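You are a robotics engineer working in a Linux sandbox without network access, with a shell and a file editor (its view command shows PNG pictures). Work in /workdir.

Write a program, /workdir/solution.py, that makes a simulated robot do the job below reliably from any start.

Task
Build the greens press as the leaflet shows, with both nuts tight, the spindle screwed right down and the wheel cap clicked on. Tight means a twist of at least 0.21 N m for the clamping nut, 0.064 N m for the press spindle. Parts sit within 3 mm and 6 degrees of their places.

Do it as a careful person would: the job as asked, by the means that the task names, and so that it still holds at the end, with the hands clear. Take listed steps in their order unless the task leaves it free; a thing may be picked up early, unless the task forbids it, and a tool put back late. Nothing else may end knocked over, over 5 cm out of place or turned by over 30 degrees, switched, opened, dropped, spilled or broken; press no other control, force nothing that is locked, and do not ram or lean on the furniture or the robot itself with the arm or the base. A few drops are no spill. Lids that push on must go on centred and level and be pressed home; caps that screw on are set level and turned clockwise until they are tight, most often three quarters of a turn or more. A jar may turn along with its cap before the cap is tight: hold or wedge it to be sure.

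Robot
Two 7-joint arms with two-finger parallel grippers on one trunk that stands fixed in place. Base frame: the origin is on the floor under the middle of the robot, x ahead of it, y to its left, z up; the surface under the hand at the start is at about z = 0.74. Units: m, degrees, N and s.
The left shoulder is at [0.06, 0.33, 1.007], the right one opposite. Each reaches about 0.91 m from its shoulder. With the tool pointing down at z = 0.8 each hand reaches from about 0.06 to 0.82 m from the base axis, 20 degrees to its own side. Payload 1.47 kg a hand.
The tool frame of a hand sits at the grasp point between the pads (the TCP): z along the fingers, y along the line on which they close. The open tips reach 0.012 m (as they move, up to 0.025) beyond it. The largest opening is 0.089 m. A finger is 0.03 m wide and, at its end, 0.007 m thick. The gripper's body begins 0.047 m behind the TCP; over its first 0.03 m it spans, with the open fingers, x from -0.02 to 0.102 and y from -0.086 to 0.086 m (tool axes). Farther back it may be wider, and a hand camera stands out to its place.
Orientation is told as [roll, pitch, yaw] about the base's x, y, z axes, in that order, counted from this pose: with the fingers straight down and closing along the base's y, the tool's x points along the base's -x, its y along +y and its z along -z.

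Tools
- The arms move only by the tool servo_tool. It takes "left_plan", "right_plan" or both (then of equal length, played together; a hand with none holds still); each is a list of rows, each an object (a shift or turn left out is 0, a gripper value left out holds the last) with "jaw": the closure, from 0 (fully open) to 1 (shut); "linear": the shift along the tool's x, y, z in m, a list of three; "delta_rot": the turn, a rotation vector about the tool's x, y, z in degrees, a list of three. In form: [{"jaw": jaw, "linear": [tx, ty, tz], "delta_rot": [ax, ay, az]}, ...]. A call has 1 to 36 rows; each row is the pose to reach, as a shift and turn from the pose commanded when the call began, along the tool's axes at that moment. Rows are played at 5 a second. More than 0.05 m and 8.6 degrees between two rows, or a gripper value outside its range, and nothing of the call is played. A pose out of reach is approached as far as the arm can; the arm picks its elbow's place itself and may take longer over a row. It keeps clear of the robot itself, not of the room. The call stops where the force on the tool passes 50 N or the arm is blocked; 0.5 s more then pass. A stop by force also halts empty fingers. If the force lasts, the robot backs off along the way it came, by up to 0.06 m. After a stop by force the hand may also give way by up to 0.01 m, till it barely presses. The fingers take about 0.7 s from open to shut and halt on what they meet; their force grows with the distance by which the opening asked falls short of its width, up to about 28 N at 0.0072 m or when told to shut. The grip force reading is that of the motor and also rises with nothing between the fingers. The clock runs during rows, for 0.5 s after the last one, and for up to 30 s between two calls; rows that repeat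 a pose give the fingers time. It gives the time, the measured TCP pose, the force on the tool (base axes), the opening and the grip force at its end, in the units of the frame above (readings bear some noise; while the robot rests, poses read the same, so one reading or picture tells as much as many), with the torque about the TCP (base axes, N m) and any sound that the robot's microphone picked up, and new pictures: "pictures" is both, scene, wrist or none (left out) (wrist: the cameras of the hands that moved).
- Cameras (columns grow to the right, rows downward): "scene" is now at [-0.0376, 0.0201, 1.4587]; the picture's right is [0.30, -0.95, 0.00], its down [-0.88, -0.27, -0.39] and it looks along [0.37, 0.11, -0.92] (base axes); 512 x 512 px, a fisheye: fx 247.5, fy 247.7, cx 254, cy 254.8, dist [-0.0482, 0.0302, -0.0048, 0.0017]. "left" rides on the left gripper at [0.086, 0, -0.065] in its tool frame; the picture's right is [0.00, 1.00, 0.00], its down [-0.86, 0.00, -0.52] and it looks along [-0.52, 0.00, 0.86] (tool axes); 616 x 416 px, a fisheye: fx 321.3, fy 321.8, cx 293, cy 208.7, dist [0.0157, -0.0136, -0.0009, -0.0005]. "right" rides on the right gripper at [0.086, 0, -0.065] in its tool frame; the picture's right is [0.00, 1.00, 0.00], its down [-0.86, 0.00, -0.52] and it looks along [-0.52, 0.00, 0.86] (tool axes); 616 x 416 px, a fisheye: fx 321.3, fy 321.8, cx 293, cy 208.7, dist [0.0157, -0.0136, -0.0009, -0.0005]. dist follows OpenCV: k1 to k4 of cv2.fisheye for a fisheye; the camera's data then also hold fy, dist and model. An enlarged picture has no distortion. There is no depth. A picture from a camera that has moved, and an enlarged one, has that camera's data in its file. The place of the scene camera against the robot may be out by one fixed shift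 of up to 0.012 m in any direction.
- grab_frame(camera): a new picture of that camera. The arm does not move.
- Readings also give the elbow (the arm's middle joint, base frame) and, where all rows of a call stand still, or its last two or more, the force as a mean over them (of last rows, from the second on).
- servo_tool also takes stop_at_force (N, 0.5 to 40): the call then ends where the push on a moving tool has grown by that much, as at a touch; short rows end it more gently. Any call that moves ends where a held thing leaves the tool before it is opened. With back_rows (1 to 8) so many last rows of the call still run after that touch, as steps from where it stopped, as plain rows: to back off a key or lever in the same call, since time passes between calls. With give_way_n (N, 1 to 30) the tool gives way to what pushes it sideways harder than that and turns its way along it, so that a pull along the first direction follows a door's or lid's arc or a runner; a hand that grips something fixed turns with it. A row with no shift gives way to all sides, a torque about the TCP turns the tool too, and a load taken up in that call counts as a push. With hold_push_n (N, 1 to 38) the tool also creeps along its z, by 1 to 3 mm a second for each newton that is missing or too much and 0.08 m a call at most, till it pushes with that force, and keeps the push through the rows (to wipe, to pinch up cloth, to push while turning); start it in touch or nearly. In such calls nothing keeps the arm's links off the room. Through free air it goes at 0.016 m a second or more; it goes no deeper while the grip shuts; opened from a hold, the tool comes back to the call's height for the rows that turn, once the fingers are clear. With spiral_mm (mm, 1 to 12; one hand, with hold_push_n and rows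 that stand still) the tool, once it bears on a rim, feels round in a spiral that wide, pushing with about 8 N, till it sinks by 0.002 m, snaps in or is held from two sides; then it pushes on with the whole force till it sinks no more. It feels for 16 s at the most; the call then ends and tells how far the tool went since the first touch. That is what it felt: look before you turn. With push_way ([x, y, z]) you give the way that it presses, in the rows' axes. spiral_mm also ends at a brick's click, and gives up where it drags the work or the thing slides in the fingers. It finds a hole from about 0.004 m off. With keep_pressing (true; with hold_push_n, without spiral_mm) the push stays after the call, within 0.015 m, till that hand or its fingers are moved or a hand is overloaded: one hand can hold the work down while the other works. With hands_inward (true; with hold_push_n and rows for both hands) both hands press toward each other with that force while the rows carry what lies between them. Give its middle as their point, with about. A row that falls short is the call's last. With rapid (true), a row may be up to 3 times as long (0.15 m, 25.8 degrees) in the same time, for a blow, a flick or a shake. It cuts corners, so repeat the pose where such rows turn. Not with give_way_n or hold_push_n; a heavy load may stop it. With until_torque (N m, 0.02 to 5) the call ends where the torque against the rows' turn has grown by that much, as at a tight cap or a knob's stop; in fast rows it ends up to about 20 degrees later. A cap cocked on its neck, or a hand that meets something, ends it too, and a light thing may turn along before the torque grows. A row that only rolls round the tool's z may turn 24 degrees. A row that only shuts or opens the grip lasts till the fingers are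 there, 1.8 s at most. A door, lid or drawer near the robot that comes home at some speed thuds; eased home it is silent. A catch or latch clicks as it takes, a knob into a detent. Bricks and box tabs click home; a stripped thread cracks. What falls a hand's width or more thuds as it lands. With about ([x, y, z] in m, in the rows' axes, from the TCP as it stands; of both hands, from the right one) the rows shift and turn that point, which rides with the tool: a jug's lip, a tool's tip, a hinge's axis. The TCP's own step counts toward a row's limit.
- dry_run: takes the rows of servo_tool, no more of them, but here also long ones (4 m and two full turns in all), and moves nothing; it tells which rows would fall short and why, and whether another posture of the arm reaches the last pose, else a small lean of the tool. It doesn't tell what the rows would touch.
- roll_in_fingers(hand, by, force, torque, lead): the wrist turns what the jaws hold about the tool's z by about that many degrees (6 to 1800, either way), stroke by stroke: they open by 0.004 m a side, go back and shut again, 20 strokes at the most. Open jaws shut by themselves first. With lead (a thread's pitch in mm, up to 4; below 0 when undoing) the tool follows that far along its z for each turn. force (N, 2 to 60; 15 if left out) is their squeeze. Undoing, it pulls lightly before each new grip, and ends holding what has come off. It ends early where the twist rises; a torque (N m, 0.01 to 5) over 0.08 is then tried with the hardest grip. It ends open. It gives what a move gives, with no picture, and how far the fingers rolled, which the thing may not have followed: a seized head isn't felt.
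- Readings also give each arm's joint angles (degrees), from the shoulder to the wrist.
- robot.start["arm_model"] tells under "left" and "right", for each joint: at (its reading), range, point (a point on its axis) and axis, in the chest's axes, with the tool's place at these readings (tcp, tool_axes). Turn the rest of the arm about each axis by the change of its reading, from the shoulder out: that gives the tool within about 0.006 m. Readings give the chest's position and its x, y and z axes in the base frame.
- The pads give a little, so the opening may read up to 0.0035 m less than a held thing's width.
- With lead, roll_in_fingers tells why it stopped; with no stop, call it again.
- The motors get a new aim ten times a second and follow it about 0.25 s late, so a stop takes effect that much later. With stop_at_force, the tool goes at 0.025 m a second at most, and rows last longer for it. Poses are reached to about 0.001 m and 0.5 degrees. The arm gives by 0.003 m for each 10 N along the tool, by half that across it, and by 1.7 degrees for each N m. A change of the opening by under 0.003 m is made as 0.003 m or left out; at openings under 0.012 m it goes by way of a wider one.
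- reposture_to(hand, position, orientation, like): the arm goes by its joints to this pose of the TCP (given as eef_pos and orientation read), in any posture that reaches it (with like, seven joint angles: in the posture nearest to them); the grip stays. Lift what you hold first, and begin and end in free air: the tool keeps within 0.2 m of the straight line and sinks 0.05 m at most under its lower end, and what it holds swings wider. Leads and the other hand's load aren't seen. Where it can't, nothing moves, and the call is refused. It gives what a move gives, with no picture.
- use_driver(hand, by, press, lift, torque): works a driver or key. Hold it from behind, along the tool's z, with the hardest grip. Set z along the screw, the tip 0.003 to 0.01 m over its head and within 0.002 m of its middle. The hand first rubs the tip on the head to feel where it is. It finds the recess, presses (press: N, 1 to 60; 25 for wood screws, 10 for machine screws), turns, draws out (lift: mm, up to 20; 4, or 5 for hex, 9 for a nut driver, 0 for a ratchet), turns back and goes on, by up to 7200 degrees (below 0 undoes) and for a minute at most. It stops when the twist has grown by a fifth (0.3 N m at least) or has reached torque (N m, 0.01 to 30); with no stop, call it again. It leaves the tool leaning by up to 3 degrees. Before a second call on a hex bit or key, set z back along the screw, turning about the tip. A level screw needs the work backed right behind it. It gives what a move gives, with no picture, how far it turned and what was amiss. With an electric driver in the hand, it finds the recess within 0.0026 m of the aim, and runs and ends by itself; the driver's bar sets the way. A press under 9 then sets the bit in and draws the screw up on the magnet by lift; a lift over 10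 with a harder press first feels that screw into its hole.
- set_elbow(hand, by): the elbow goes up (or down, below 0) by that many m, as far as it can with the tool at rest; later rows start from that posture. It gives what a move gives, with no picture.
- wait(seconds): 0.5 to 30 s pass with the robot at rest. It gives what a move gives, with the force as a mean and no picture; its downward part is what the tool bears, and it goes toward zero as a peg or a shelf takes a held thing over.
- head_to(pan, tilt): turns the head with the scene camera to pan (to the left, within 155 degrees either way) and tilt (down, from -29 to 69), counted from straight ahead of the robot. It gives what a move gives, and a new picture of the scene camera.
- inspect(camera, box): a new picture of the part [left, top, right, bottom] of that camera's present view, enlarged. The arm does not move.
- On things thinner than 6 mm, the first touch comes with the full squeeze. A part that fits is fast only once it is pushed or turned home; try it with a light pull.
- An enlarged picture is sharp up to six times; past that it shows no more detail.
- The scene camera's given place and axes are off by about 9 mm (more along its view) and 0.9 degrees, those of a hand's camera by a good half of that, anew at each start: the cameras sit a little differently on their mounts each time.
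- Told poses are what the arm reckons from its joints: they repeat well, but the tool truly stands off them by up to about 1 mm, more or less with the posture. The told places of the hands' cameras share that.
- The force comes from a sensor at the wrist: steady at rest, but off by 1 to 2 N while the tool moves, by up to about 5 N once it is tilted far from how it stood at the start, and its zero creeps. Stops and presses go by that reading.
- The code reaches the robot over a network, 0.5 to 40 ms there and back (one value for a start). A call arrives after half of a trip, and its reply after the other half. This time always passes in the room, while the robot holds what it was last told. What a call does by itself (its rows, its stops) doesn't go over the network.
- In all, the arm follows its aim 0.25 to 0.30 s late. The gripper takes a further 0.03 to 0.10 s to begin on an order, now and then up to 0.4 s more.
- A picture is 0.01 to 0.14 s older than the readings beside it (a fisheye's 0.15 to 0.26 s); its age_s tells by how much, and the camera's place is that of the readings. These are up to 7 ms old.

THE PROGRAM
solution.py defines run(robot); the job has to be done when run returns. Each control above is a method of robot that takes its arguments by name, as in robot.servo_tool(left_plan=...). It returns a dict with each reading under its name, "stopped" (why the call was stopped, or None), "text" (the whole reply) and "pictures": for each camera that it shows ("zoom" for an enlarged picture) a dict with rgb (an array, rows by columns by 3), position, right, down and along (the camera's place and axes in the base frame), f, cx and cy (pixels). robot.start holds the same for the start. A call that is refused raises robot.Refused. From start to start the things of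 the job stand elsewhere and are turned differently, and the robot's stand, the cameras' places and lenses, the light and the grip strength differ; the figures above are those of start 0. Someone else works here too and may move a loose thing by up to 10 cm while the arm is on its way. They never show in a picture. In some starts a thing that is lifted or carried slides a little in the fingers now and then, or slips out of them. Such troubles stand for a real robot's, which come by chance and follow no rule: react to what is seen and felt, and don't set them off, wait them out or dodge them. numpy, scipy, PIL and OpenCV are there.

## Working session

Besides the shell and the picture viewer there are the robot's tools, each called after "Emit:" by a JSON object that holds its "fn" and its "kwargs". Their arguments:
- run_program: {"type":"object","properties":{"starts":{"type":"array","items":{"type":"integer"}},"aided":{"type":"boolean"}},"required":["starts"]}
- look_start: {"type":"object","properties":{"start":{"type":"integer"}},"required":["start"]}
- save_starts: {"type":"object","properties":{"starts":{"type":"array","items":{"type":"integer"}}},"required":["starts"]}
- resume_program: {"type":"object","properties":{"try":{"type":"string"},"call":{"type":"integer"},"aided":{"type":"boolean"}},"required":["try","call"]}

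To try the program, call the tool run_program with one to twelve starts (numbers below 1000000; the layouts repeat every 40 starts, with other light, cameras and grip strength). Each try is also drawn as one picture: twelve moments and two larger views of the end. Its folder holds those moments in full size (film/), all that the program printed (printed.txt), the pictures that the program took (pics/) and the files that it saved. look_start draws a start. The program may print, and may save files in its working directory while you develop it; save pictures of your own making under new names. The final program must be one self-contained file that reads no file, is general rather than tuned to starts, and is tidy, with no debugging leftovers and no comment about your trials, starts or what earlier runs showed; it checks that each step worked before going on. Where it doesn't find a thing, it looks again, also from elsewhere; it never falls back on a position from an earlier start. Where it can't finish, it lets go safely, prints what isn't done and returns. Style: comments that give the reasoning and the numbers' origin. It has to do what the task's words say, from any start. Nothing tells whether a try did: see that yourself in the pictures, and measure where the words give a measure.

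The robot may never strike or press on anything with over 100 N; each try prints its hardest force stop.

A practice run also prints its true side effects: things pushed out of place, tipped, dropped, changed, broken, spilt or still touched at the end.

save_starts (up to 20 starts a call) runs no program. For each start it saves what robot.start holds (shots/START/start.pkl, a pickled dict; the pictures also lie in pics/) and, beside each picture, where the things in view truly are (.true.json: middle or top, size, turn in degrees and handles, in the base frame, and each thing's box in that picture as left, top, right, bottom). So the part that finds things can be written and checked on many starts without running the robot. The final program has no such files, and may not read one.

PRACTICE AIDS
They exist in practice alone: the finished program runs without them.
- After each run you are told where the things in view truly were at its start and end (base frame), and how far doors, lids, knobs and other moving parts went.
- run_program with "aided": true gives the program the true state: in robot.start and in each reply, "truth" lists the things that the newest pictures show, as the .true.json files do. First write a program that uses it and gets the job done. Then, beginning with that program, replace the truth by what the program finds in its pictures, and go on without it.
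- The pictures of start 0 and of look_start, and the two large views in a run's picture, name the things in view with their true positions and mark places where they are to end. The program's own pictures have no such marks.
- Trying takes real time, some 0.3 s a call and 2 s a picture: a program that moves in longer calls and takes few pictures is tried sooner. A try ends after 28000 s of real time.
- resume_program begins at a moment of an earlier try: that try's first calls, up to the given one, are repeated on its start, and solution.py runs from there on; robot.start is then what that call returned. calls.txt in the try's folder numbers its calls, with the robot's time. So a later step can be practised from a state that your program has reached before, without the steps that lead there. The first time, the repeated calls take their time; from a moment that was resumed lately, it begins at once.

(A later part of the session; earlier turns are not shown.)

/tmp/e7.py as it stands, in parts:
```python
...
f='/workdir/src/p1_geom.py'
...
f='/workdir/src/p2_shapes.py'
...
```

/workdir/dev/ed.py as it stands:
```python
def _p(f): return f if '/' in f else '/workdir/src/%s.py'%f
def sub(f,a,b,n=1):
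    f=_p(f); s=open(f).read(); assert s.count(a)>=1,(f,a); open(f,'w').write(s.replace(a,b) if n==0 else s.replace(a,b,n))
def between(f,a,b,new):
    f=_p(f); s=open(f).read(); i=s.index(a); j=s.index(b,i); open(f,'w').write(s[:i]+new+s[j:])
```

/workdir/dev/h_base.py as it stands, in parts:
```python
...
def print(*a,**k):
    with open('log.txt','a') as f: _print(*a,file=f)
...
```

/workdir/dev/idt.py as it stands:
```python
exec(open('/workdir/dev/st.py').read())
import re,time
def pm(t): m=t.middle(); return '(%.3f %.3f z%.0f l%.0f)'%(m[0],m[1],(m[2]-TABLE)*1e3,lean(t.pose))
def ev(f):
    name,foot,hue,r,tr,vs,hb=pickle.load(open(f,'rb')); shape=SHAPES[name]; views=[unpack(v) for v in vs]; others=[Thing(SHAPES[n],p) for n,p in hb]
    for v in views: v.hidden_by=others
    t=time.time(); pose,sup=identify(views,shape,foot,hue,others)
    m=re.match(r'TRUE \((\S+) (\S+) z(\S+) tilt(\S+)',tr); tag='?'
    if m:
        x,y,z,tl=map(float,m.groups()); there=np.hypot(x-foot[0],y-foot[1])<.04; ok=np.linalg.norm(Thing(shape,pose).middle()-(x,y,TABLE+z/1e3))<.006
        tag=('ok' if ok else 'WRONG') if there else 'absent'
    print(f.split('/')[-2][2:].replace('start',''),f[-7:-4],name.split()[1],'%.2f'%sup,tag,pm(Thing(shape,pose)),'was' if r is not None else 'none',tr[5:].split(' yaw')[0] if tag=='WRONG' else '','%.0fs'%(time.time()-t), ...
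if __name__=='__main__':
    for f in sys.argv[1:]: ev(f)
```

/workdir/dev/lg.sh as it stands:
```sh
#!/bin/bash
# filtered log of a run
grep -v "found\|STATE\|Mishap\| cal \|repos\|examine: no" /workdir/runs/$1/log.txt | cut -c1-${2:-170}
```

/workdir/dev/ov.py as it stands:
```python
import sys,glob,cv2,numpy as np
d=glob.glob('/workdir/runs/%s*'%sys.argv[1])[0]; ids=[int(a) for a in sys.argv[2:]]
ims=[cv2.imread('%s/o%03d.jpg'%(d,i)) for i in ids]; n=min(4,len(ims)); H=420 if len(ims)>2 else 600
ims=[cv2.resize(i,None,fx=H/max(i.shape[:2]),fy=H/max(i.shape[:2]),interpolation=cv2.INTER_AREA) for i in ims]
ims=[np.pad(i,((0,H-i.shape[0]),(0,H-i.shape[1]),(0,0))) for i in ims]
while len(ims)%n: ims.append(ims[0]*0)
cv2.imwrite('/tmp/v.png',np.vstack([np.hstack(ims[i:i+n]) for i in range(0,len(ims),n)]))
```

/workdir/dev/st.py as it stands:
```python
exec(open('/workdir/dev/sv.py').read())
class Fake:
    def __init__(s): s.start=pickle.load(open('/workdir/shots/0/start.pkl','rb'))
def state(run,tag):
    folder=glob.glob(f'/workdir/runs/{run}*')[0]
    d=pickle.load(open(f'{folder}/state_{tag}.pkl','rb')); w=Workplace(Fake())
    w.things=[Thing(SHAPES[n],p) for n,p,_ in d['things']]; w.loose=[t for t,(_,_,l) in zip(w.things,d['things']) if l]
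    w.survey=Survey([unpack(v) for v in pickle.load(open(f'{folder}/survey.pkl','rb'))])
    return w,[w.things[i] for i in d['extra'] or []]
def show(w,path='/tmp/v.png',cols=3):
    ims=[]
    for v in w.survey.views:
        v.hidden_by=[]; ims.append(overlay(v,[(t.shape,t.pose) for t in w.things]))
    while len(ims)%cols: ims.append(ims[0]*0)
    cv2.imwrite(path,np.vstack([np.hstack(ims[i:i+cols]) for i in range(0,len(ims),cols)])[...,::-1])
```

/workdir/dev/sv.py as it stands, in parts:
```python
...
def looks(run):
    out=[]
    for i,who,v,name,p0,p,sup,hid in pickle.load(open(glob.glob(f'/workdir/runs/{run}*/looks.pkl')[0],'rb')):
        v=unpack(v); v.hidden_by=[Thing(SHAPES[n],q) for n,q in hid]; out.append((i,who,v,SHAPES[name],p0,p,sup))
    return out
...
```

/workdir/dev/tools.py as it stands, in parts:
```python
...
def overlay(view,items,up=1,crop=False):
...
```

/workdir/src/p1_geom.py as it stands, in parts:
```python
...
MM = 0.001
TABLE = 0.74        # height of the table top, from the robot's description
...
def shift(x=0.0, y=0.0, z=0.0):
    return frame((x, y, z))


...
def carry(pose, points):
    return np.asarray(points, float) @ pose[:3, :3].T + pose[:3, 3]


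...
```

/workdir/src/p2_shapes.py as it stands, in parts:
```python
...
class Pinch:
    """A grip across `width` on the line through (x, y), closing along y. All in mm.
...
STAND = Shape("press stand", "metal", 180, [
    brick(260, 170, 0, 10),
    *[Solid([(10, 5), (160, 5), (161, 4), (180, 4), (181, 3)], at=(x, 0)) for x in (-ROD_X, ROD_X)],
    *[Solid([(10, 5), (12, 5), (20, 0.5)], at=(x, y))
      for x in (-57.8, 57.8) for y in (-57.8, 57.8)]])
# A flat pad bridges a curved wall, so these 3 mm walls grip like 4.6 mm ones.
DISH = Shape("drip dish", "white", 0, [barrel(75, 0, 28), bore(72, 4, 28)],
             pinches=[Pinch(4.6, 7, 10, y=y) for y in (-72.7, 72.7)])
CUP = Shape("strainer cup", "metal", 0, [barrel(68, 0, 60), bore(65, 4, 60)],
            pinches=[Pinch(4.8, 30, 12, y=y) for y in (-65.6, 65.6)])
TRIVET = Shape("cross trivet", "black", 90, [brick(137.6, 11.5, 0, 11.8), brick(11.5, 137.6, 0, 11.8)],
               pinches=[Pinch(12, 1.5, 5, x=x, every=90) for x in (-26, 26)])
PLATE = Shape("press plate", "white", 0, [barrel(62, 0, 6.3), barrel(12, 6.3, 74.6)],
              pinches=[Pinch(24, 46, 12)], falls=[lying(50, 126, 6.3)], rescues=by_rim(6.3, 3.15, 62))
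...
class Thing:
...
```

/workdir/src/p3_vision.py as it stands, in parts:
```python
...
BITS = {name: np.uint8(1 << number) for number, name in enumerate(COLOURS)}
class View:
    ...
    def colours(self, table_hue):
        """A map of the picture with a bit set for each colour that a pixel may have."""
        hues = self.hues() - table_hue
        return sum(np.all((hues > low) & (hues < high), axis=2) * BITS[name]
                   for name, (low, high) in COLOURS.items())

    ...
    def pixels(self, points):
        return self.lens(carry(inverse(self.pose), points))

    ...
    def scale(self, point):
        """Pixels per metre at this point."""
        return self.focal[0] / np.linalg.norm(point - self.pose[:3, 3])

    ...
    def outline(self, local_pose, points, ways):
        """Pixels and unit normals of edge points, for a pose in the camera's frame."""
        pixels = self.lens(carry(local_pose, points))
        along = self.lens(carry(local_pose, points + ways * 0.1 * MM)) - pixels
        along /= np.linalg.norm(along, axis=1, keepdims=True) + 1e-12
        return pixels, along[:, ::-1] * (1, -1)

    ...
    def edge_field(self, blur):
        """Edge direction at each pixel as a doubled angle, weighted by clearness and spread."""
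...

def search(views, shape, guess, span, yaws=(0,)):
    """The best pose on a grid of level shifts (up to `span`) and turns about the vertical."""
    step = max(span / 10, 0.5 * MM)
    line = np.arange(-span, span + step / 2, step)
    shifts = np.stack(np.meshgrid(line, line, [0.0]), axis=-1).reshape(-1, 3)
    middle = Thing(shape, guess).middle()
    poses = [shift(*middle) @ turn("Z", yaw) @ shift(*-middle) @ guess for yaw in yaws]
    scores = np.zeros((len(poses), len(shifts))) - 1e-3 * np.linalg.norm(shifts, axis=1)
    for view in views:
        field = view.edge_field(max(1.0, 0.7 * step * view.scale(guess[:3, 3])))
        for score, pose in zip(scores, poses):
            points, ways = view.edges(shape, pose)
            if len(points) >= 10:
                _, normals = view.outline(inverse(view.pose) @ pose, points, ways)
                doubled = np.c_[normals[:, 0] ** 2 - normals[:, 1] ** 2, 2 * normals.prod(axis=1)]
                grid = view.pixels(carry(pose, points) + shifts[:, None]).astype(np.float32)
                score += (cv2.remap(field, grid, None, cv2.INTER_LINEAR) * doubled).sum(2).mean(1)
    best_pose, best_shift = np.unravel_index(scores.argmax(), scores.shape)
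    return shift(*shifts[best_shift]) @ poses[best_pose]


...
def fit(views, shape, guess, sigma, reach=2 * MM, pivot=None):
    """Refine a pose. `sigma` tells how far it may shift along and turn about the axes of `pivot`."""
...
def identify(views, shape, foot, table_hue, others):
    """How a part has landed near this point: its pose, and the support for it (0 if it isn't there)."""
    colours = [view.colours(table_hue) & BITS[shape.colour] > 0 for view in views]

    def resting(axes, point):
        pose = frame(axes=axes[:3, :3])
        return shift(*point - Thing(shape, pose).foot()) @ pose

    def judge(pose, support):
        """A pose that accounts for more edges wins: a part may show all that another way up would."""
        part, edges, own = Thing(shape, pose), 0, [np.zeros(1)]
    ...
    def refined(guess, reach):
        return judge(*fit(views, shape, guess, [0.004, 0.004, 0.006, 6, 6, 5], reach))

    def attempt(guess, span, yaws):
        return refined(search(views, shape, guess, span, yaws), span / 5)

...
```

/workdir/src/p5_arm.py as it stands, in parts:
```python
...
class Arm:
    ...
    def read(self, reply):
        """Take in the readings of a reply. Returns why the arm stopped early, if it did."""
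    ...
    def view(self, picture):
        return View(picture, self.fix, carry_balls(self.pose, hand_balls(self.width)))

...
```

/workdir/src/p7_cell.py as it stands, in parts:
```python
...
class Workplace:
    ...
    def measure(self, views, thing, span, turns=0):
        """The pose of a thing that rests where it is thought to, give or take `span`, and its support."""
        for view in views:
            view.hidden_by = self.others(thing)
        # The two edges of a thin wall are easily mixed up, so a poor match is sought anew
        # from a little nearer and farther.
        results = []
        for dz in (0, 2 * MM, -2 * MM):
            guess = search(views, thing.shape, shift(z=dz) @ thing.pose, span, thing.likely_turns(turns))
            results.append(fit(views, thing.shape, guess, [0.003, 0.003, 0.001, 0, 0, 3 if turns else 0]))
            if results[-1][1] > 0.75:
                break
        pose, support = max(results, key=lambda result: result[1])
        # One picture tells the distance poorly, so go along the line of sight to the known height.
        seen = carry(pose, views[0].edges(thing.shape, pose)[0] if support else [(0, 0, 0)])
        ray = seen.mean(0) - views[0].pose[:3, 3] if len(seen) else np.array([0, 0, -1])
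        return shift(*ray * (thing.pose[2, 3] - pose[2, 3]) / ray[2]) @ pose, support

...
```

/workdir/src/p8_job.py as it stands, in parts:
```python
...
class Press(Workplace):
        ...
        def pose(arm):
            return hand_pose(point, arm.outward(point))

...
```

View /tmp/v.png

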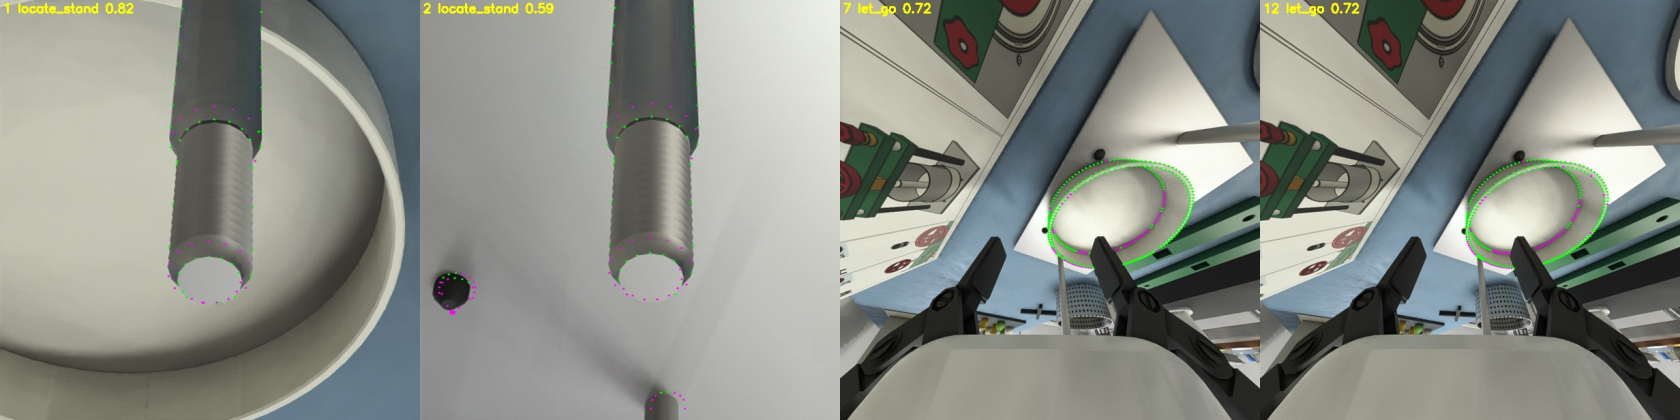

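```bash
cd /workdir; cat > /tmp/rel.py <<'E'
exec(open('/workdir/dev/st.py').read())
for r in sys.argv[1:]:
    L=looks('046_start'+r); print('--',r)
    last={}
    for k,(i,who,v,sh,p0,p,sup) in enumerate(L):
        if who=='let_go' and sh in (DISH,TRIVET,CUP,PLATE) and abs(p0[2,3]-TABLE)>.005: last[sh.name]=L[k]
    for i,who,v,sh,p0,p,sup in last.values():
        hb=v.hidden_by; st=[t for t in hb if t.shape is STAND][0]; out='%d %s %.2f dist %.2f off %s'%(i,sh.name,sup,np.linalg.norm(v.pose[:3,3]-p[:3,3]),((p-st.pose)[:2,3]*1e3).round(1))
        for t in hb:
            if t.shape is STAND or (t.shape is DISH):
                v.hidden_by=[o for o in hb if o is not t]+[Thing(sh,p)]
                q,s=fit([v],t.shape,search([v],t.shape,t.pose,.004),[.003,.003,0,0,0,.3*(t.shape is STAND)],.002)
                out+=' | %s %s %.2f'%(t.shape.name[-5:],((q-st.pose)[:2,3]*1e3).round(1),s)
        print(out)
E
python3 /tmp/rel.py 300 301 302 303 306 307 308 311
```

```text
-- 300
12 drip dish 0.72 dist 0.16 off [ 1.  -0.3] | stand [0.6 0.2] 0.74
16 cross trivet 0.76 dist 0.16 off [1.3 0. ] | stand [ 0.2 -0.2] 0.72 |  dish [2.2 1. ] 0.74
21 strainer cup 0.84 dist 0.18 off [ 0.4 -0.3] | stand [ 0.4 -0.1] 0.73 |  dish [2.5 1.2] 0.71
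25 press plate 0.83 dist 0.20 off [ 1.2 -0.5] | stand [0.1 0. ] 0.52 |  dish [2.2 1.2] 0.74
-- 301
14 drip dish 0.69 dist 0.17 off [ 0.3 -0.1] | stand [0.2 0. ] 0.68
18 cross trivet 0.78 dist 0.18 off [1.  0.4] | stand [-0.1  0.1] 0.82 |  dish [1.7 1.4] 0.74
23 strainer cup 0.82 dist 0.20 off [ 0.  -0.2] | stand [-0.1  0.2] 0.82 |  dish [1.3 2.3] 0.66
27 press plate 0.83 dist 0.22 off [-0.1 -0.5] | stand [-0.3  0.5] 0.65 |  dish [1.4 1.7] 0.75
-- 302
7 drip dish 0.80 dist 0.25 off [ 0.  -1.2] | stand [0.3 0.1] 0.53
19 cross trivet 0.77 dist 0.18 off [0.4 0.7] | stand [0.3 0.1] 0.73 |  dish [ 2.9 -0.8] 0.68
24 strainer cup 0.79 dist 0.20 off [-1.5 -0.1] | stand [0.1 0.2] 0.79 |  dish [ 3.  -0.6] 0.71
28 press plate 0.78 dist 0.25 off [-0.9 -0.2] | stand [0.  0.1] 0.37 |  dish [-2.4 -1.9] 0.67
-- 303
11 drip dish 0.82 dist 0.23 off [ 0.2 -0.8] | stand [0.4 0. ] 0.64
20 cross trivet 0.71 dist 0.14 off [0.3 0.4] | stand [-0.3 -1.2] 0.48 |  dish [1.7 1.8] 0.61
25 strainer cup 0.83 dist 0.19 off [-0.2  1.2] | stand [0.4 0.3] 0.69 |  dish [2.7 1.9] 0.82
29 press plate 0.86 dist 0.23 off [-0.2  0.4] | stand [0.6 0.1] 1.00 |  dish [0. 0.] 0.00
-- 306
7 drip dish 0.64 dist 0.18 off [0.1 0.3] | stand [0.  0.2] 0.67
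11 cross trivet 0.72 dist 0.18 off [-1.2 -1.2] | stand [0.3 0.2] 0.76 |  dish [-0.9 -2.3] 0.59
25 strainer cup 0.72 dist 0.20 off [ 0.8 -0.1] | stand [0.2 0.3] 0.62 |  dish [-1.7 -1.5] 0.71
29 press plate 0.74 dist 0.22 off [ 0.9 -0.4] | stand [-0.1  0.3] 0.59 |  dish [-1.2 -2.1] 0.61
-- 307
17 drip dish 0.67 dist 0.17 off [1.1 0.3] | stand [ 0.  -0.1] 0.71
26 cross trivet 0.77 dist 0.17 off [ 0.9 -0.7] | stand [-0.  -0.2] 0.76 |  dish [0.9 0.3] 0.58
31 strainer cup 0.79 dist 0.19 off [ 0.4 -0.2] | stand [0.1 0.2] 0.69 |  dish [1.2 0.5] 0.66
35 press plate 0.91 dist 0.23 off [0.1 0.2] | stand [0.  0.2] 0.56 |  dish [1.  0.4] 0.91
-- 308
7 drip dish 0.59 dist 0.17 off [-0.6  0.3] | stand [ 0.1 -0.1] 0.67
12 cross trivet 0.72 dist 0.17 off [-0.4  1. ] | stand [ 0.1 -0. ] 0.72 |  dish [-1.4 -0.8] 0.72
17 strainer cup 0.79 dist 0.19 off [ 1.2 -1. ] | stand [0.6 0. ] 0.74 |  dish [-1.7 -0.5] 0.69
26 press plate 0.87 dist 0.24 off [-0.  -0.4] | stand [-0.   0.1] 0.50 |  dish [-1.2 -1.6] 0.65
-- 311
12 drip dish 0.81 dist 0.24 off [-0.5 -0.5] | stand [-0.   0.5] 0.58
16 cross trivet 0.73 dist 0.14 off [-0.3 -0.7] | stand [-0.5  0. ] 0.61 |  dish [-0.3 -1.1] 0.66
31 strainer cup 0.77 dist 0.20 off [ 0.2 -1.6] | stand [0.2 0.3] 0.68 |  dish [-0.3 -0.8] 0.73
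35 press plate 0.81 dist 0.26 off [ 1.1 -0.1] | stand [-0.6  3.5] 1.00 |  dish [0. 0.] 0.00
```

```bash
cd /workdir; for r in 300 301 303 306 307 308; do echo "-- $r"; dev/lg.sh 046_start$r 150 | awk '/step 0/,/step 2 /' | grep -v locate | tail -16; done; python3 dev/ov.py 046_start301 13 14 16 17 18 22 23 27
```

```text
-- 300
  o7 let_go dish [-1.6 -1.1 0.0|-0.0 0.0 0.0] 0.72
 pick drip dish left (0.618 0.192 z24 lean0 b-69) [-54.   0.  -0.] w5 roomy t513 call 109
  o8 sight dish [-0.1 0.1 0.0|-0.0 -0.0 -0.0] 0.67
  o9 take dish [0.8 -0.2 0.0|0.0 0.0 -0.0] 0.68
  o10 feel_load dish [-2.1 0.3 0.0|0.0 0.0 -0.0] 0.76
    SLID [-0.0 0.0 -1.1|0.2 0.0 -0.0] 0.70 w4.5
  o12 let_go dish [0.6 -0.2 0.0|-0.0 -0.0 -0.0] 0.72
  off [1.0 -0.3 0.0|0.0 0.0 -165.0]
=== step 1 cross trivet t537 call 128
 pick cross trivet left (0.454 0.619 z6 lean0 b27) [27.  0. -0.] w12 roomy t537 call 128
  o13 sight trivet [0.0 0.8 0.0|0.0 0.0 -0.4] 0.74
  o14 take trivet [-1.4 -0.5 0.0|-0.0 -0.0 0.2] 0.75
  o15 feel_load trivet [0.1 0.3 0.0|0.0 -0.0 -0.0] 0.76
  o16 let_go trivet [0.8 0.7 0.0|0.0 0.0 -0.2] 0.76
  off [1.3 0.0 0.0|0.0 0.0 179.8]
=== step 2 strainer cup t571 call 148
-- 301
  o8 sight dish [0.3 0.0 0.0|-0.0 -0.0 -0.0] 0.58
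  o10 IDENT dish at [0.601 0.242 0.75 ] -> 0.83 (0.600 0.242 z24 lean0 b0)  1s
  o11 take dish [0.4 0.3 0.0|0.0 -0.0 -0.0] 0.70
  o12 feel_load dish [-1.6 1.1 0.0|-0.0 0.0 -0.0] 0.73
    SLID [-0.1 0.3 0.9|0.3 0.1 -0.0] 0.76 w4.3
   #126 servo l {'stop_at_force': 5} z41.1 F [-0.1, 0.1, 0.9] w 0.0043 stopped in row 14 (left hand): FORCE;  
  o14 let_go dish [0.2 0.2 0.0|0.0 0.0 0.0] 0.69
  off [0.3 -0.1 0.0|-0.0 -0.0 -180.0]
=== step 1 cross trivet t553 call 131
 pick cross trivet left (0.532 0.712 z6 lean0 b18) [18.  0. -0.] w12 roomy t553 call 131
  o15 sight trivet [-2.1 -0.2 0.0|0.0 0.0 0.2] 0.87
  o16 take trivet [-0.6 -0.6 0.0|-0.0 -0.0 0.1] 0.77
  o17 feel_load trivet [0.4 -0.4 0.0|-0.0 -0.0 0.1] 0.81
  o18 let_go trivet [1.2 0.3 0.0|-0.0 0.0 -0.3] 0.78
  off [1.0 0.4 0.0|0.0 0.0 179.7]
=== step 2 strainer cup t579 call 150
-- 303
  o11 let_go dish [0.2 -0.8 0.0|0.0 0.0 -0.0] 0.82
  off [0.2 -0.8 0.0|0.0 0.0 180.0]
=== step 1 cross trivet t551 call 124
 pick cross trivet left (0.539 0.545 z6 lean0 b37) [37.  0. -0.] w12 roomy t551 call 124
  o12 sight trivet [-1.5 -0.6 0.0|0.0 0.0 -0.1] 0.90
  o13 take trivet [-0.9 -0.1 0.0|-0.0 0.0 -0.3] 0.71
  o14 feel_load trivet [-1.1 0.6 0.0|0.0 0.0 0.0] 0.75
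    SLID [-0.1 -0.0 1.5|0.1 -0.1 -0.0] 0.72 w12.1
  o16 let_go trivet [0.9 2.9 0.0|0.0 0.0 -0.5] 0.71
 pick cross trivet left (0.659 0.088 z20 lean0 b-39) [-39.   0.  -0.] w12 roomy t575 call 143
  o17 sight trivet [0.7 -0.4 0.0|0.0 0.0 -0.1] 0.72
  o18 take trivet [-0.5 0.4 0.0|0.0 -0.0 -0.2] 0.69
  o19 feel_load trivet [0.2 0.4 0.0|-0.0 -0.0 -0.0] 0.77
  o20 let_go trivet [-0.0 -0.2 0.0|0.0 0.0 -0.4] 0.71
  off [0.3 0.4 0.0|0.0 0.0 179.6]
=== step 2 strainer cup t595 call 162
-- 306
=== step 1 cross trivet t518 call 104
 pick cross trivet left (0.488 0.678 z6 lean0 b66) [66.  0. -0.] w12 roomy t519 call 104
  o8 sight trivet [1.2 -1.1 0.0|0.0 0.0 -0.0] 0.71
  o9 take trivet [-0.4 -1.1 0.0|0.0 0.0 0.0] 0.74
  o10 feel_load trivet [0.1 0.3 0.0|-0.0 -0.0 -0.2] 0.75
  o11 let_go trivet [-0.8 -0.8 0.0|-0.0 0.0 -0.0] 0.72
 pick cross trivet left (0.535 0.238 z20 lean0 b-42) [-42.   0.  -0.] w12 roomy t551 call 123
  o12 sight trivet [0.1 0.1 0.0|-0.0 0.0 -0.0] 0.73
  o13 take trivet [1.0 -0.1 0.0|0.0 -0.0 -0.4] 0.67
   #132 servo l {} z88.6 F [0.5, 0.1, 0.5] w 0.0 stopped in row 5 (left hand): the held thing left the tool; the commanded pose is now the measured on
TROUBLE the cross trivet didn't come along: stopped in row 5 (left hand): the held thing left the tool; the commanded pose is now the measured one
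=== step 1 cross trivet t566 call 136
  HUNT cross trivet 26s round 1 0.74(0.536 0.239 z20 lean1 b138) 0.21(0.486 0.283 z16 lean1 b49) 0.19(0.578 0.286 z16 lean0 b51) 0.14(0.606 0.836 z7 l
  o15 IDENT trivet at [0.536 0.239 0.752] -> 0.66 (0.536 0.238 z20 lean0 b48)  8s
  off [-0.5 -0.9 0.5|-0.0 0.0 -0.1]
=== step 2 strainer cup t705 call 165
-- 307
  off [1.1 0.3 0.0|0.0 0.0 -150.0]
=== step 1 cross trivet t557 call 143
 pick cross trivet left (0.451 0.686 z6 lean0 b87) [87.  0. -0.] w12 roomy t557 call 143
  o18 sight trivet [-1.1 -1.8 0.0|0.0 0.0 0.0] 0.73
  o19 take trivet [-0.3 -0.3 0.0|-0.0 0.0 -0.2] 0.84
  o20 feel_load trivet [-1.5 1.6 0.0|0.0 0.0 0.0] 0.75
    SLID [0.0 -0.0 1.5|-0.3 -0.5 -0.0] 0.63 w11.9
   #159 servo l {'stop_at_force': 5} z39.9 F [0.1, 0.4, 0.4] w 0.0119 stopped in row 18 (left hand): FORCE;  
  o22 let_go trivet [-1.8 1.6 0.0|0.0 0.0 -0.3] 0.77
 pick cross trivet left (0.566 0.229 z20 lean0 b-49) [-49.   0.  -0.] w12 roomy t584 call 164
  o23 sight trivet [0.2 -0.2 0.0|0.0 0.0 -0.1] 0.75
  o24 take trivet [-0.9 0.7 0.0|-0.0 0.0 0.1] 0.78
  o25 feel_load trivet [-0.1 -0.1 0.0|-0.0 0.0 0.0] 0.77
  o26 let_go trivet [0.2 -0.3 0.0|0.0 0.0 0.2] 0.77
  off [0.9 -0.7 0.0|-0.0 -0.0 -179.8]
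=== step 2 strainer cup t603 call 183
-- 308
 pick drip dish left (0.578 0.323 z14 lean0 b0) [ 0.  0. -0.] w5 roomy t481 call 90
  o3 sight dish [-0.7 -0.0 0.0|0.0 0.0 0.0] 0.82
  o4 take dish [0.4 0.7 0.0|0.0 -0.0 0.0] 0.69
  o5 feel_load dish [0.5 -1.1 0.0|-0.0 0.0 -0.0] 0.73
    SLID [0.0 0.2 -0.0|0.2 -0.3 0.0] 0.75 w4.4
  o7 let_go dish [-0.4 0.2 0.0|-0.0 -0.0 -0.0] 0.59
  off [-0.6 0.3 0.0|-0.0 0.0 -150.0]
=== step 1 cross trivet t515 call 110
 pick cross trivet left (0.501 0.553 z6 lean0 b52) [52.  0. -0.] w12 roomy t515 call 110
  o8 sight trivet [-1.0 -0.6 0.0|0.0 0.0 0.1] 0.77
  o9 take trivet [0.7 0.3 0.0|0.0 0.0 0.3] 0.68
  o10 feel_load trivet [-0.3 1.4 0.0|0.0 0.0 0.0] 0.76
    SLID [-0.1 -0.1 0.8|-0.3 -0.2 0.0] 0.57 w12.0
  o12 let_go trivet [-0.4 1.2 0.0|-0.0 -0.0 -0.2] 0.72
  off [-0.4 1.0 0.0|0.0 0.0 179.8]
=== step 2 strainer cup t549 call 129
```

View /tmp/v.png

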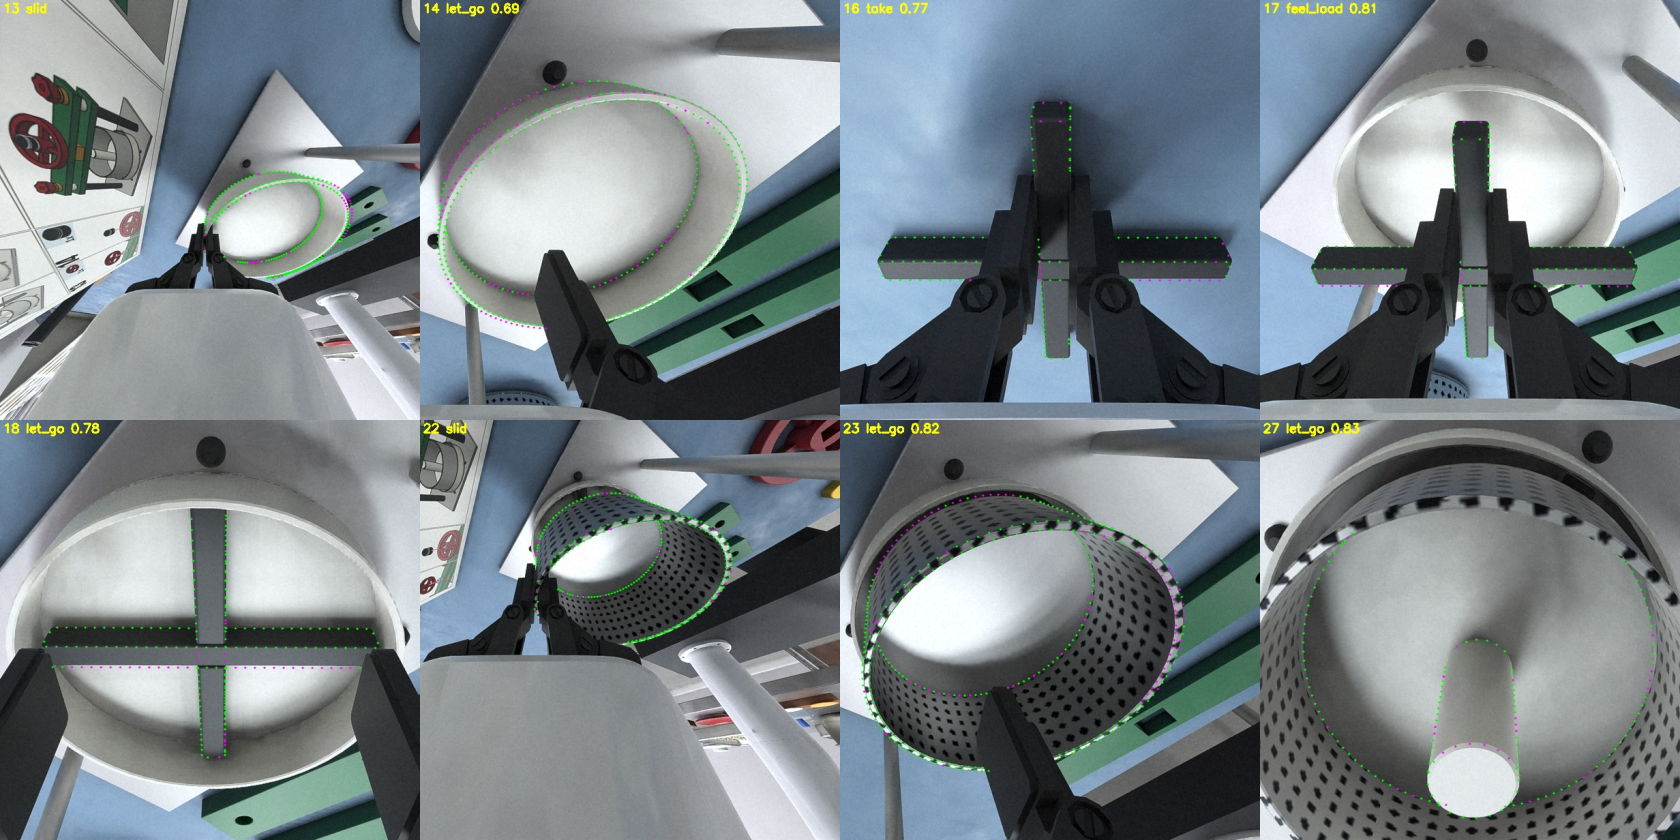

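```bash
cd /workdir; cat > /tmp/rel2.py <<'E'
exec(open('/workdir/dev/st.py').read())
ims=[]
for r in sys.argv[1:]:
    L=looks('046_start'+r); print('--',r)
    for k,(i,who,v,sh,p0,p,sup) in enumerate(L):
        if sh is TRIVET and who in('feel_load','let_go') or sh is DISH and who=='let_go':
            hb=v.hidden_by; st=[t for t in hb if t.shape is STAND][0]
            v.hidden_by=[o for o in hb if o.shape is not DISH]+([Thing(sh,p)] if sh is TRIVET else [])
            res=[]
            for dx,dy in product((-2.5,0,2.5),repeat=2):
                q,s=fit([v],DISH,shift(dx*MM,dy*MM,.01)@st.pose,[.003,.003,0,0,0,0],.002); res.append((round(s,2),*((q-st.pose)[:2,3]*1e3).round(1),q))
            res.sort(key=lambda r:-r[0]); u=[]
            for x in res:
                if all(np.hypot(x[1]-y[1],x[2]-y[2])>.7 for y in u): u.append(x)
            print(i,who,sh.name[-6:],' '.join('%.2f(%.1f %.1f)'%x[:3] for x in u[:3]))
            if r in('301',) : ims.append(overlay(v,[(DISH,u[0][3])],2 if v.fisheye is not None else 1,crop=True))
ims=[cv2.resize(i,None,fx=800/max(i.shape[:2]),fy=800/max(i.shape[:2])) for i in ims[-4:]]
ims=[np.pad(i,((0,800-i.shape[0]),(0,800-i.shape[1]),(0,0))) for i in ims]
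cv2.imwrite('/tmp/v.png',np.vstack([np.hstack(ims[:2]),np.hstack(ims[2:4])])[...,::-1])
E
python3 /tmp/rel2.py 300 301 302 303 306 307 308 311
```

```text
-- 300
7 let_go p dish 0.75(-1.9 -1.3) 0.57(-2.7 1.4) 0.57(0.7 -2.5)
12 let_go p dish 0.72(1.0 -0.3) 0.55(-2.2 -0.7) 0.54(-1.6 -2.1)
15 feel_load trivet 0.64(0.9 -0.4) 0.38(-1.6 1.8) 0.35(3.1 -2.7)
16 let_go trivet 0.74(2.2 1.0) 0.56(1.7 1.6) 0.46(1.0 0.9)
-- 301
7 let_go p dish 0.67(-1.8 -0.7) 0.63(-2.0 -1.5) 0.60(-1.1 -0.9)
14 let_go p dish 0.68(0.3 -0.1) 0.42(-2.1 -2.2) 0.41(-0.6 2.1)
17 feel_load trivet 0.62(-0.3 -0.2) 0.38(2.2 -2.2) 0.37(2.2 0.3)
18 let_go trivet 0.76(1.7 1.4) 0.61(1.1 2.0) 0.41(2.0 -1.8)
-- 302
7 let_go p dish 0.78(0.0 -1.1) 0.31(2.9 -2.2) 0.30(3.0 0.2)
10 feel_load trivet 0.57(0.2 -1.3) 0.35(2.4 -3.7) 0.31(-1.5 1.6)
11 let_go trivet 0.67(2.9 0.4) 0.30(-0.2 -0.1) 0.30(2.4 -2.6)
14 feel_load trivet 0.58(2.9 0.4) 0.35(2.7 1.6) 0.28(-0.2 0.2)
15 let_go trivet 0.62(0.6 -3.1) 0.32(0.4 0.1) 0.27(-2.7 -2.8)
18 feel_load trivet 0.56(0.3 -3.1) 0.33(-1.6 -0.5) 0.30(3.1 -2.4)
19 let_go trivet 0.68(2.9 -0.8) 0.33(2.7 2.4) 0.27(0.1 -2.2)
-- 303
6 let_go p dish 0.83(0.4 -1.9) 0.36(-2.6 -2.7) 0.34(2.7 0.0)
11 let_go p dish 0.81(0.2 -0.9) 0.35(-2.6 -2.3) 0.34(-2.5 0.2)
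14 feel_load trivet 0.81(0.3 -0.6) 0.47(3.1 -2.1) 0.44(-2.4 1.8)
16 let_go trivet 0.66(1.9 2.0) 0.56(2.1 1.3) 0.31(-1.2 0.9)
19 feel_load trivet 0.75(2.1 1.8) 0.44(2.4 -1.3) 0.43(-1.3 2.4)
20 let_go trivet 0.63(1.9 1.9) 0.47(2.4 0.8) 0.39(1.0 2.1)
-- 306
7 let_go p dish 0.64(0.1 0.3) 0.52(0.9 -0.1) 0.43(-0.4 1.1)
10 feel_load trivet 0.57(0.8 -0.2) 0.41(0.4 1.4) 0.31(3.0 -2.6)
11 let_go trivet 0.59(-0.9 -2.3) 0.51(-0.9 -1.3) 0.35(1.7 -2.6)
-- 307
7 let_go p dish 0.68(-2.1 0.1) 0.38(-2.6 2.5) 0.37(-0.0 -1.9)
12 let_go p dish 0.68(-2.2 -0.7) 0.42(-2.2 2.1) 0.35(0.2 -2.6)
17 let_go p dish 0.69(1.1 0.4) 0.59(0.3 0.0) 0.41(0.0 -2.6)
20 feel_load trivet 0.62(1.0 0.3) 0.38(0.8 1.7) 0.37(-2.0 2.0)
22 let_go trivet 0.76(0.9 0.2) 0.41(0.7 1.4) 0.40(0.1 -2.1)
25 feel_load trivet 0.59(0.9 0.3) 0.43(0.7 1.4) 0.37(2.8 -2.3)
26 let_go trivet 0.60(0.9 0.3) 0.39(-2.2 -0.0) 0.37(-1.9 1.6)
-- 308
7 let_go p dish 0.63(-0.3 0.3) 0.58(-1.2 -0.0) 0.40(-2.4 2.5)
10 feel_load trivet 0.51(-0.9 0.0) 0.37(-0.6 3.0) 0.33(1.7 -2.4)
12 let_go trivet 0.69(-1.4 -0.8) 0.50(-2.1 -0.4) 0.39(-2.1 2.2)
-- 311
7 let_go p dish 0.79(0.6 -2.2) 0.30(0.1 0.3) 0.30(2.6 0.2)
12 let_go p dish 0.76(-0.6 -0.5) 0.36(0.1 2.5) 0.32(-2.8 -2.6)
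15 feel_load trivet 0.79(0.1 -0.8) 0.50(-2.9 -0.4) 0.48(0.4 1.9)
16 let_go trivet 0.66(-0.3 -1.1) 0.36(2.2 -2.9) 0.33(-3.1 -0.1)
```

View /tmp/v.png

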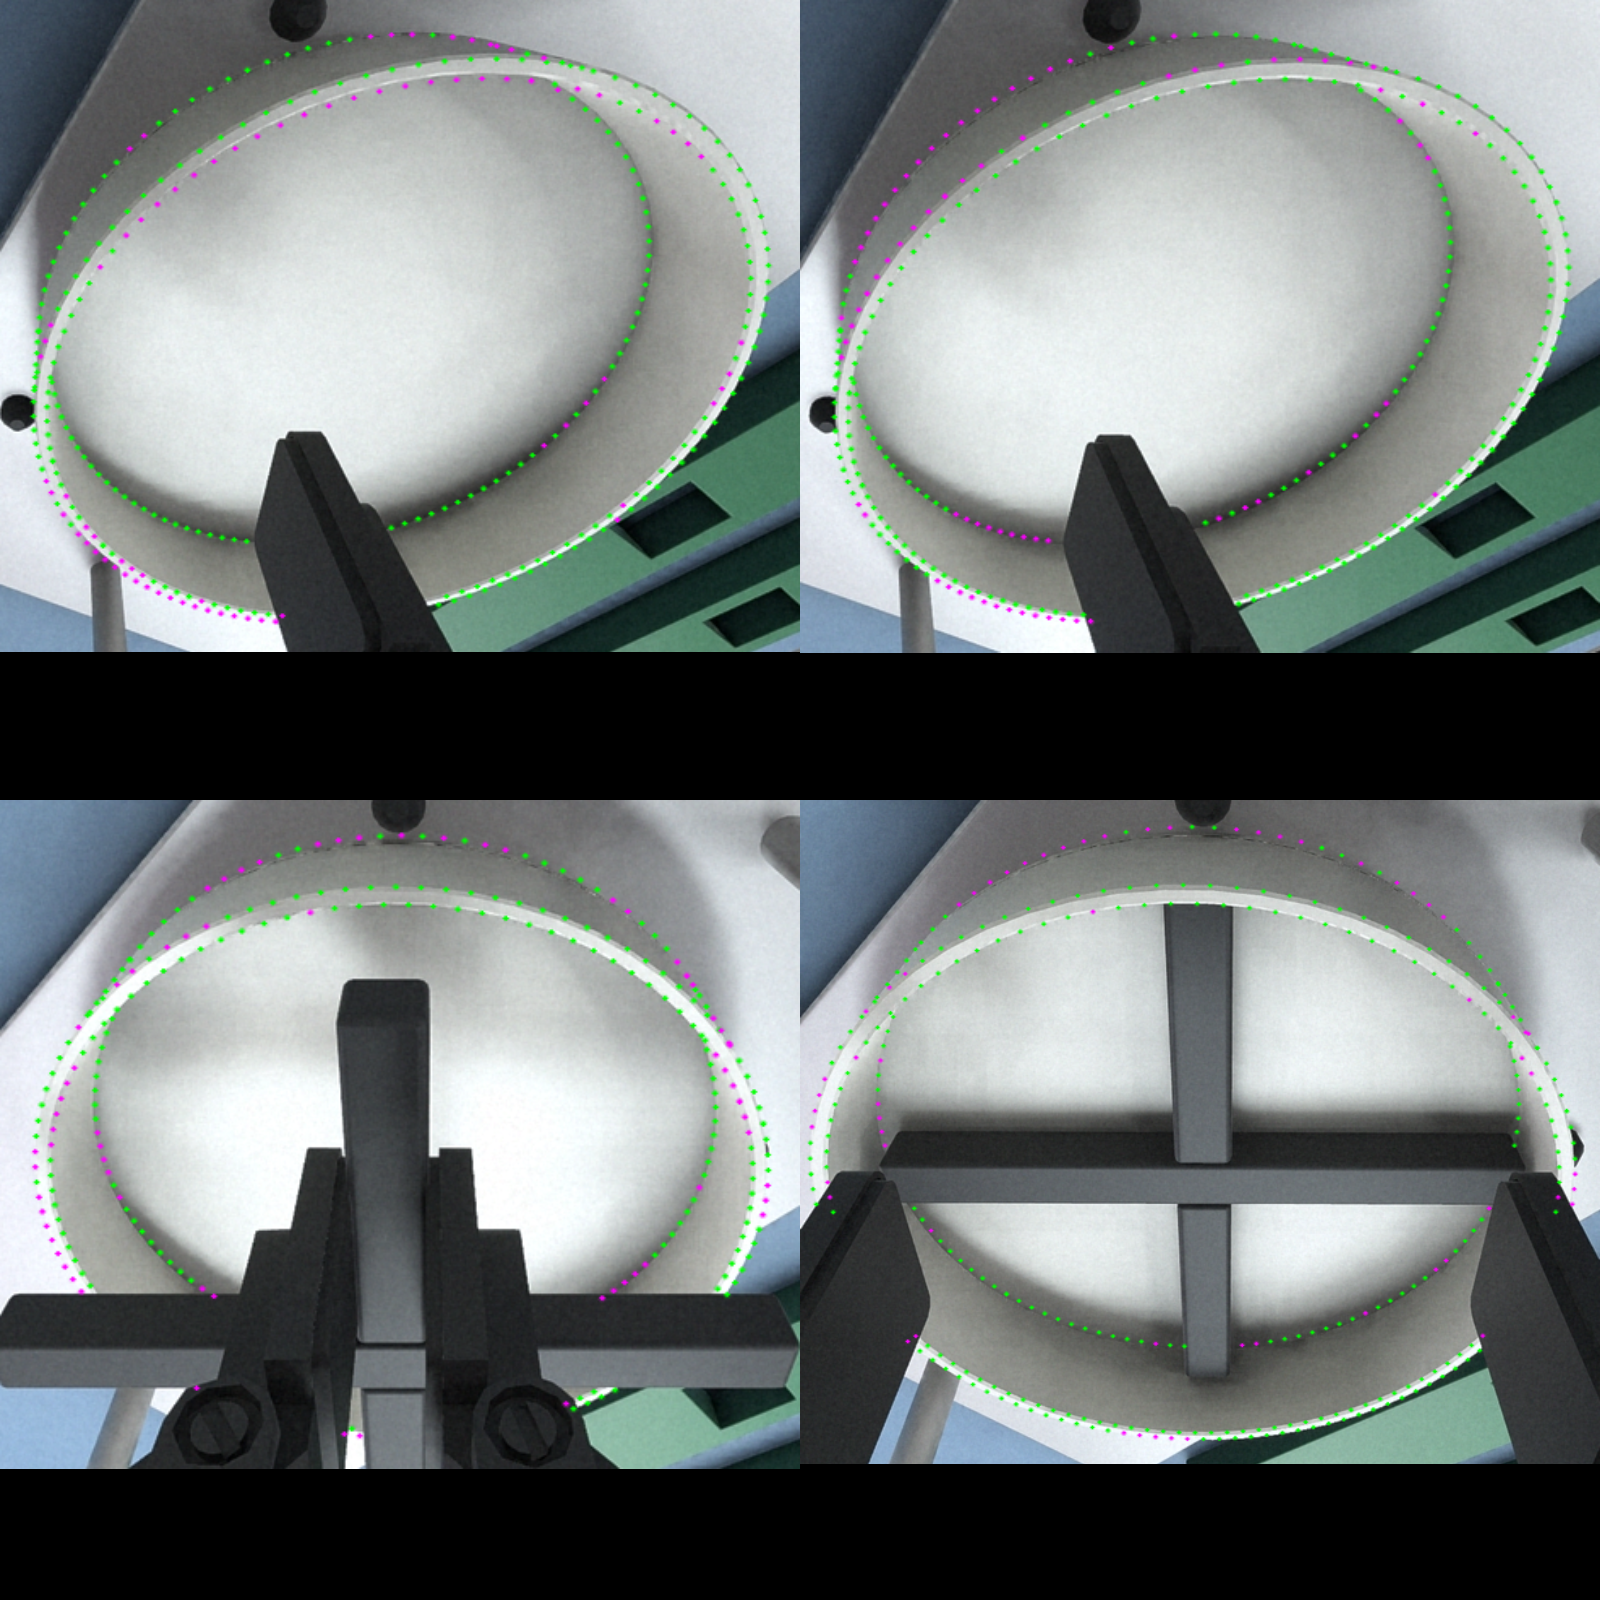

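```bash
cd /workdir; cp -r src src_bak7; (ls runs/046_*/exam*.pkl | wc -l); head -3 /tmp/fl2; cat > /tmp/e.py <<'E'
exec(open('/workdir/dev/ed.py').read())
# grips
sub('p2_shapes','''# A flat pad bridges a curved wall, so these 3 mm walls grip like 4.6 mm ones.
''','''# A flat pad bridges a curved wall, so these 3 mm walls grip like 4.6 mm ones.
# The fingertips stay well off the dish's floor; touching it, they would drag the dish as they open.
''')
sub('p2_shapes','pinches=[Pinch(4.6, 7, 10, y=y)','pinches=[Pinch(4.6, 10, 9, y=y)')
sub('p2_shapes','pinches=[Pinch(12, 1.5, 5, x=x, every=90)','pinches=[Pinch(12, 4, 4, x=x, every=90)')
# colour in the search
sub('p3_vision','''def search(views, shape, guess, span, yaws=(0,)):
    """The best pose on a grid of level shifts (up to `span`) and turns about the vertical."""''',
'''def search(views, shape, guess, span, yaws=(0,), colours=None):
    """The best pose on a grid of level shifts (up to `span`) and turns about the vertical.

    `colours` are maps of where the views show the shape's colour. They keep a
    wide search from taking shadows and highlights for the outline."""''')
sub('p3_vision','''    for view in views:
        field = view.edge_field(max(1.0, 0.7 * step * view.scale(guess[:3, 3])))
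        for score, pose in zip(scores, poses):
''','''    for number, view in enumerate(views):
        field = view.edge_field(max(1.0, 0.7 * step * view.scale(guess[:3, 3])))
        for score, pose in zip(scores, poses):
            if colours:
                grid = view.pixels(carry(pose, shape.body[:40]) + shifts[:, None]).astype(np.float32)
                score += 0.3 * cv2.remap(colours[number], grid, None, cv2.INTER_NEAREST).mean(1)
''')
sub('p3_vision','colours = [view.colours(table_hue) & BITS[shape.colour] > 0 for view in views]','colours = [np.sign(view.colours(table_hue) & BITS[shape.colour]) for view in views]')
sub('p3_vision','return refined(search(views, shape, guess, span, yaws), span / 5)','return refined(search(views, shape, guess, span, yaws, colours), span / 5)')
E
(cat /tmp/fl2; ls runs/046_start300/exam{100,118,164}.pkl runs/046_start309/exam{056,064,084,086,098,122,136}.pkl) > /tmp/fl3
split -n l/2 /tmp/fl3 /tmp/fl3_; ( python3 dev/idt.py $(cat /tmp/fl3_aa) > /tmp/a0.txt & python3 dev/idt.py $(cat /tmp/fl3_ab) > /tmp/a1.txt; wait ) & sleep 8; python3 /tmp/e.py; wait; cat /tmp/a0.txt /tmp/a1.txt > /tmp/old.txt; wc -l /tmp/old.txt; tail -10 /tmp/old.txt
```

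```text
103
runs/045_start257/exam005.pkl
runs/045_start257/exam011.pkl
runs/045_start257/exam013.pkl
84 /tmp/old.txt
6_300 100 spindle 0.38 ? (0.464 0.096 z15 l80) was  18s
6_300 118 spindle 0.35 ? (0.465 0.095 z15 l80) was  19s
6_300 164 spindle 0.33 ? (0.454 0.092 z22 l114) was  18s
6_309 056 spacer 0.90 ? (0.369 -0.285 z8 l0) was  1s
6_309 064 spacer 0.61 ? (0.636 0.206 z22 l98) was  11s
6_309 084 spacer 0.54 ? (0.578 0.117 z19 l78) was  12s
6_309 086 spacer 0.49 ? (0.579 0.121 z23 l77) was  11s
6_309 098 spacer 0.54 ? (0.729 0.201 z16 l90) was  16s
6_309 122 spacer 0.54 ? (0.626 0.136 z144 l98) was  11s
6_309 136 spacer 0.65 ? (0.624 0.206 z24 l84) was  13s
```

```bash
cd /workdir; ( python3 dev/idt.py $(cat /tmp/fl3_aa) > /tmp/a0.txt & python3 dev/idt.py $(cat /tmp/fl3_ab) > /tmp/a1.txt; wait ); cat /tmp/a0.txt /tmp/a1.txt > /tmp/new.txt; paste -d'|' <(cut -c1-62 /tmp/old.txt) <(cut -d' ' -f4- /tmp/new.txt | cut -c1-50) | awk '{split($0,a,"|"); split(a[2],b," "); if ((b[1]-$4)^2>0.0009 || b[2]!=$5) print}'
```

```text
1_212 003 wheel 0.00 absent (0.520 -0.122 z20 l158) none  15s|0.27 absent (0.510 -0.120 z20 l158) none  14s
1_212 023 sleeve 0.44 absent (0.623 -0.171 z11 l90) was  20s|0.32 absent (0.631 -0.167 z21 l79) was  19s
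2_212 038 cap 0.62 ? (0.639 0.573 z19 l105) was  12s|0.47 ? (0.674 0.560 z18 l85) was  12s
3_246 121 washer 0.42 absent (0.692 0.153 z165 l12) none  13s|0.38 absent (0.684 0.154 z161 l0) none  14s
3_251 044 sleeve 0.00 absent (0.640 0.206 z102 l0) was  20s|0.35 absent (0.626 0.200 z90 l9) was  21s
3_251 048 sleeve 0.00 absent (0.618 0.191 z90 l54) none  20s|0.36 absent (0.599 0.167 z75 l70) none  22s
3_255 025 cup 0.52 ok (0.568 0.314 z38 l3) was  5s|0.46 WRONG (0.565 0.315 z30 l0) was (0.567 0.313 z
6_300 100 spindle 0.38 ? (0.464 0.096 z15 l80) was  18s|0.63 ? (0.458 0.099 z15 l80) was  21s
6_300 118 spindle 0.35 ? (0.465 0.095 z15 l80) was  19s|0.63 ? (0.458 0.100 z15 l80) was  20s
6_300 164 spindle 0.33 ? (0.454 0.092 z22 l114) was  18s|0.64 ? (0.458 0.099 z15 l80) was  19s
6_309 064 spacer 0.61 ? (0.636 0.206 z22 l98) was  11s|0.58 ? (0.636 0.206 z23 l82) was  13s
6_309 084 spacer 0.54 ? (0.578 0.117 z19 l78) was  12s|0.39 ? (0.579 0.147 z17 l66) was  15s
6_309 086 spacer 0.49 ? (0.579 0.121 z23 l77) was  11s|0.00 ? (0.573 0.156 z13 l77) was  13s
6_309 098 spacer 0.54 ? (0.729 0.201 z16 l90) was  16s|0.58 ? (0.729 0.201 z16 l90) was  17s
6_309 136 spacer 0.65 ? (0.624 0.206 z24 l84) was  13s|0.37 ? (0.600 0.201 z19 l69) was  15s
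```

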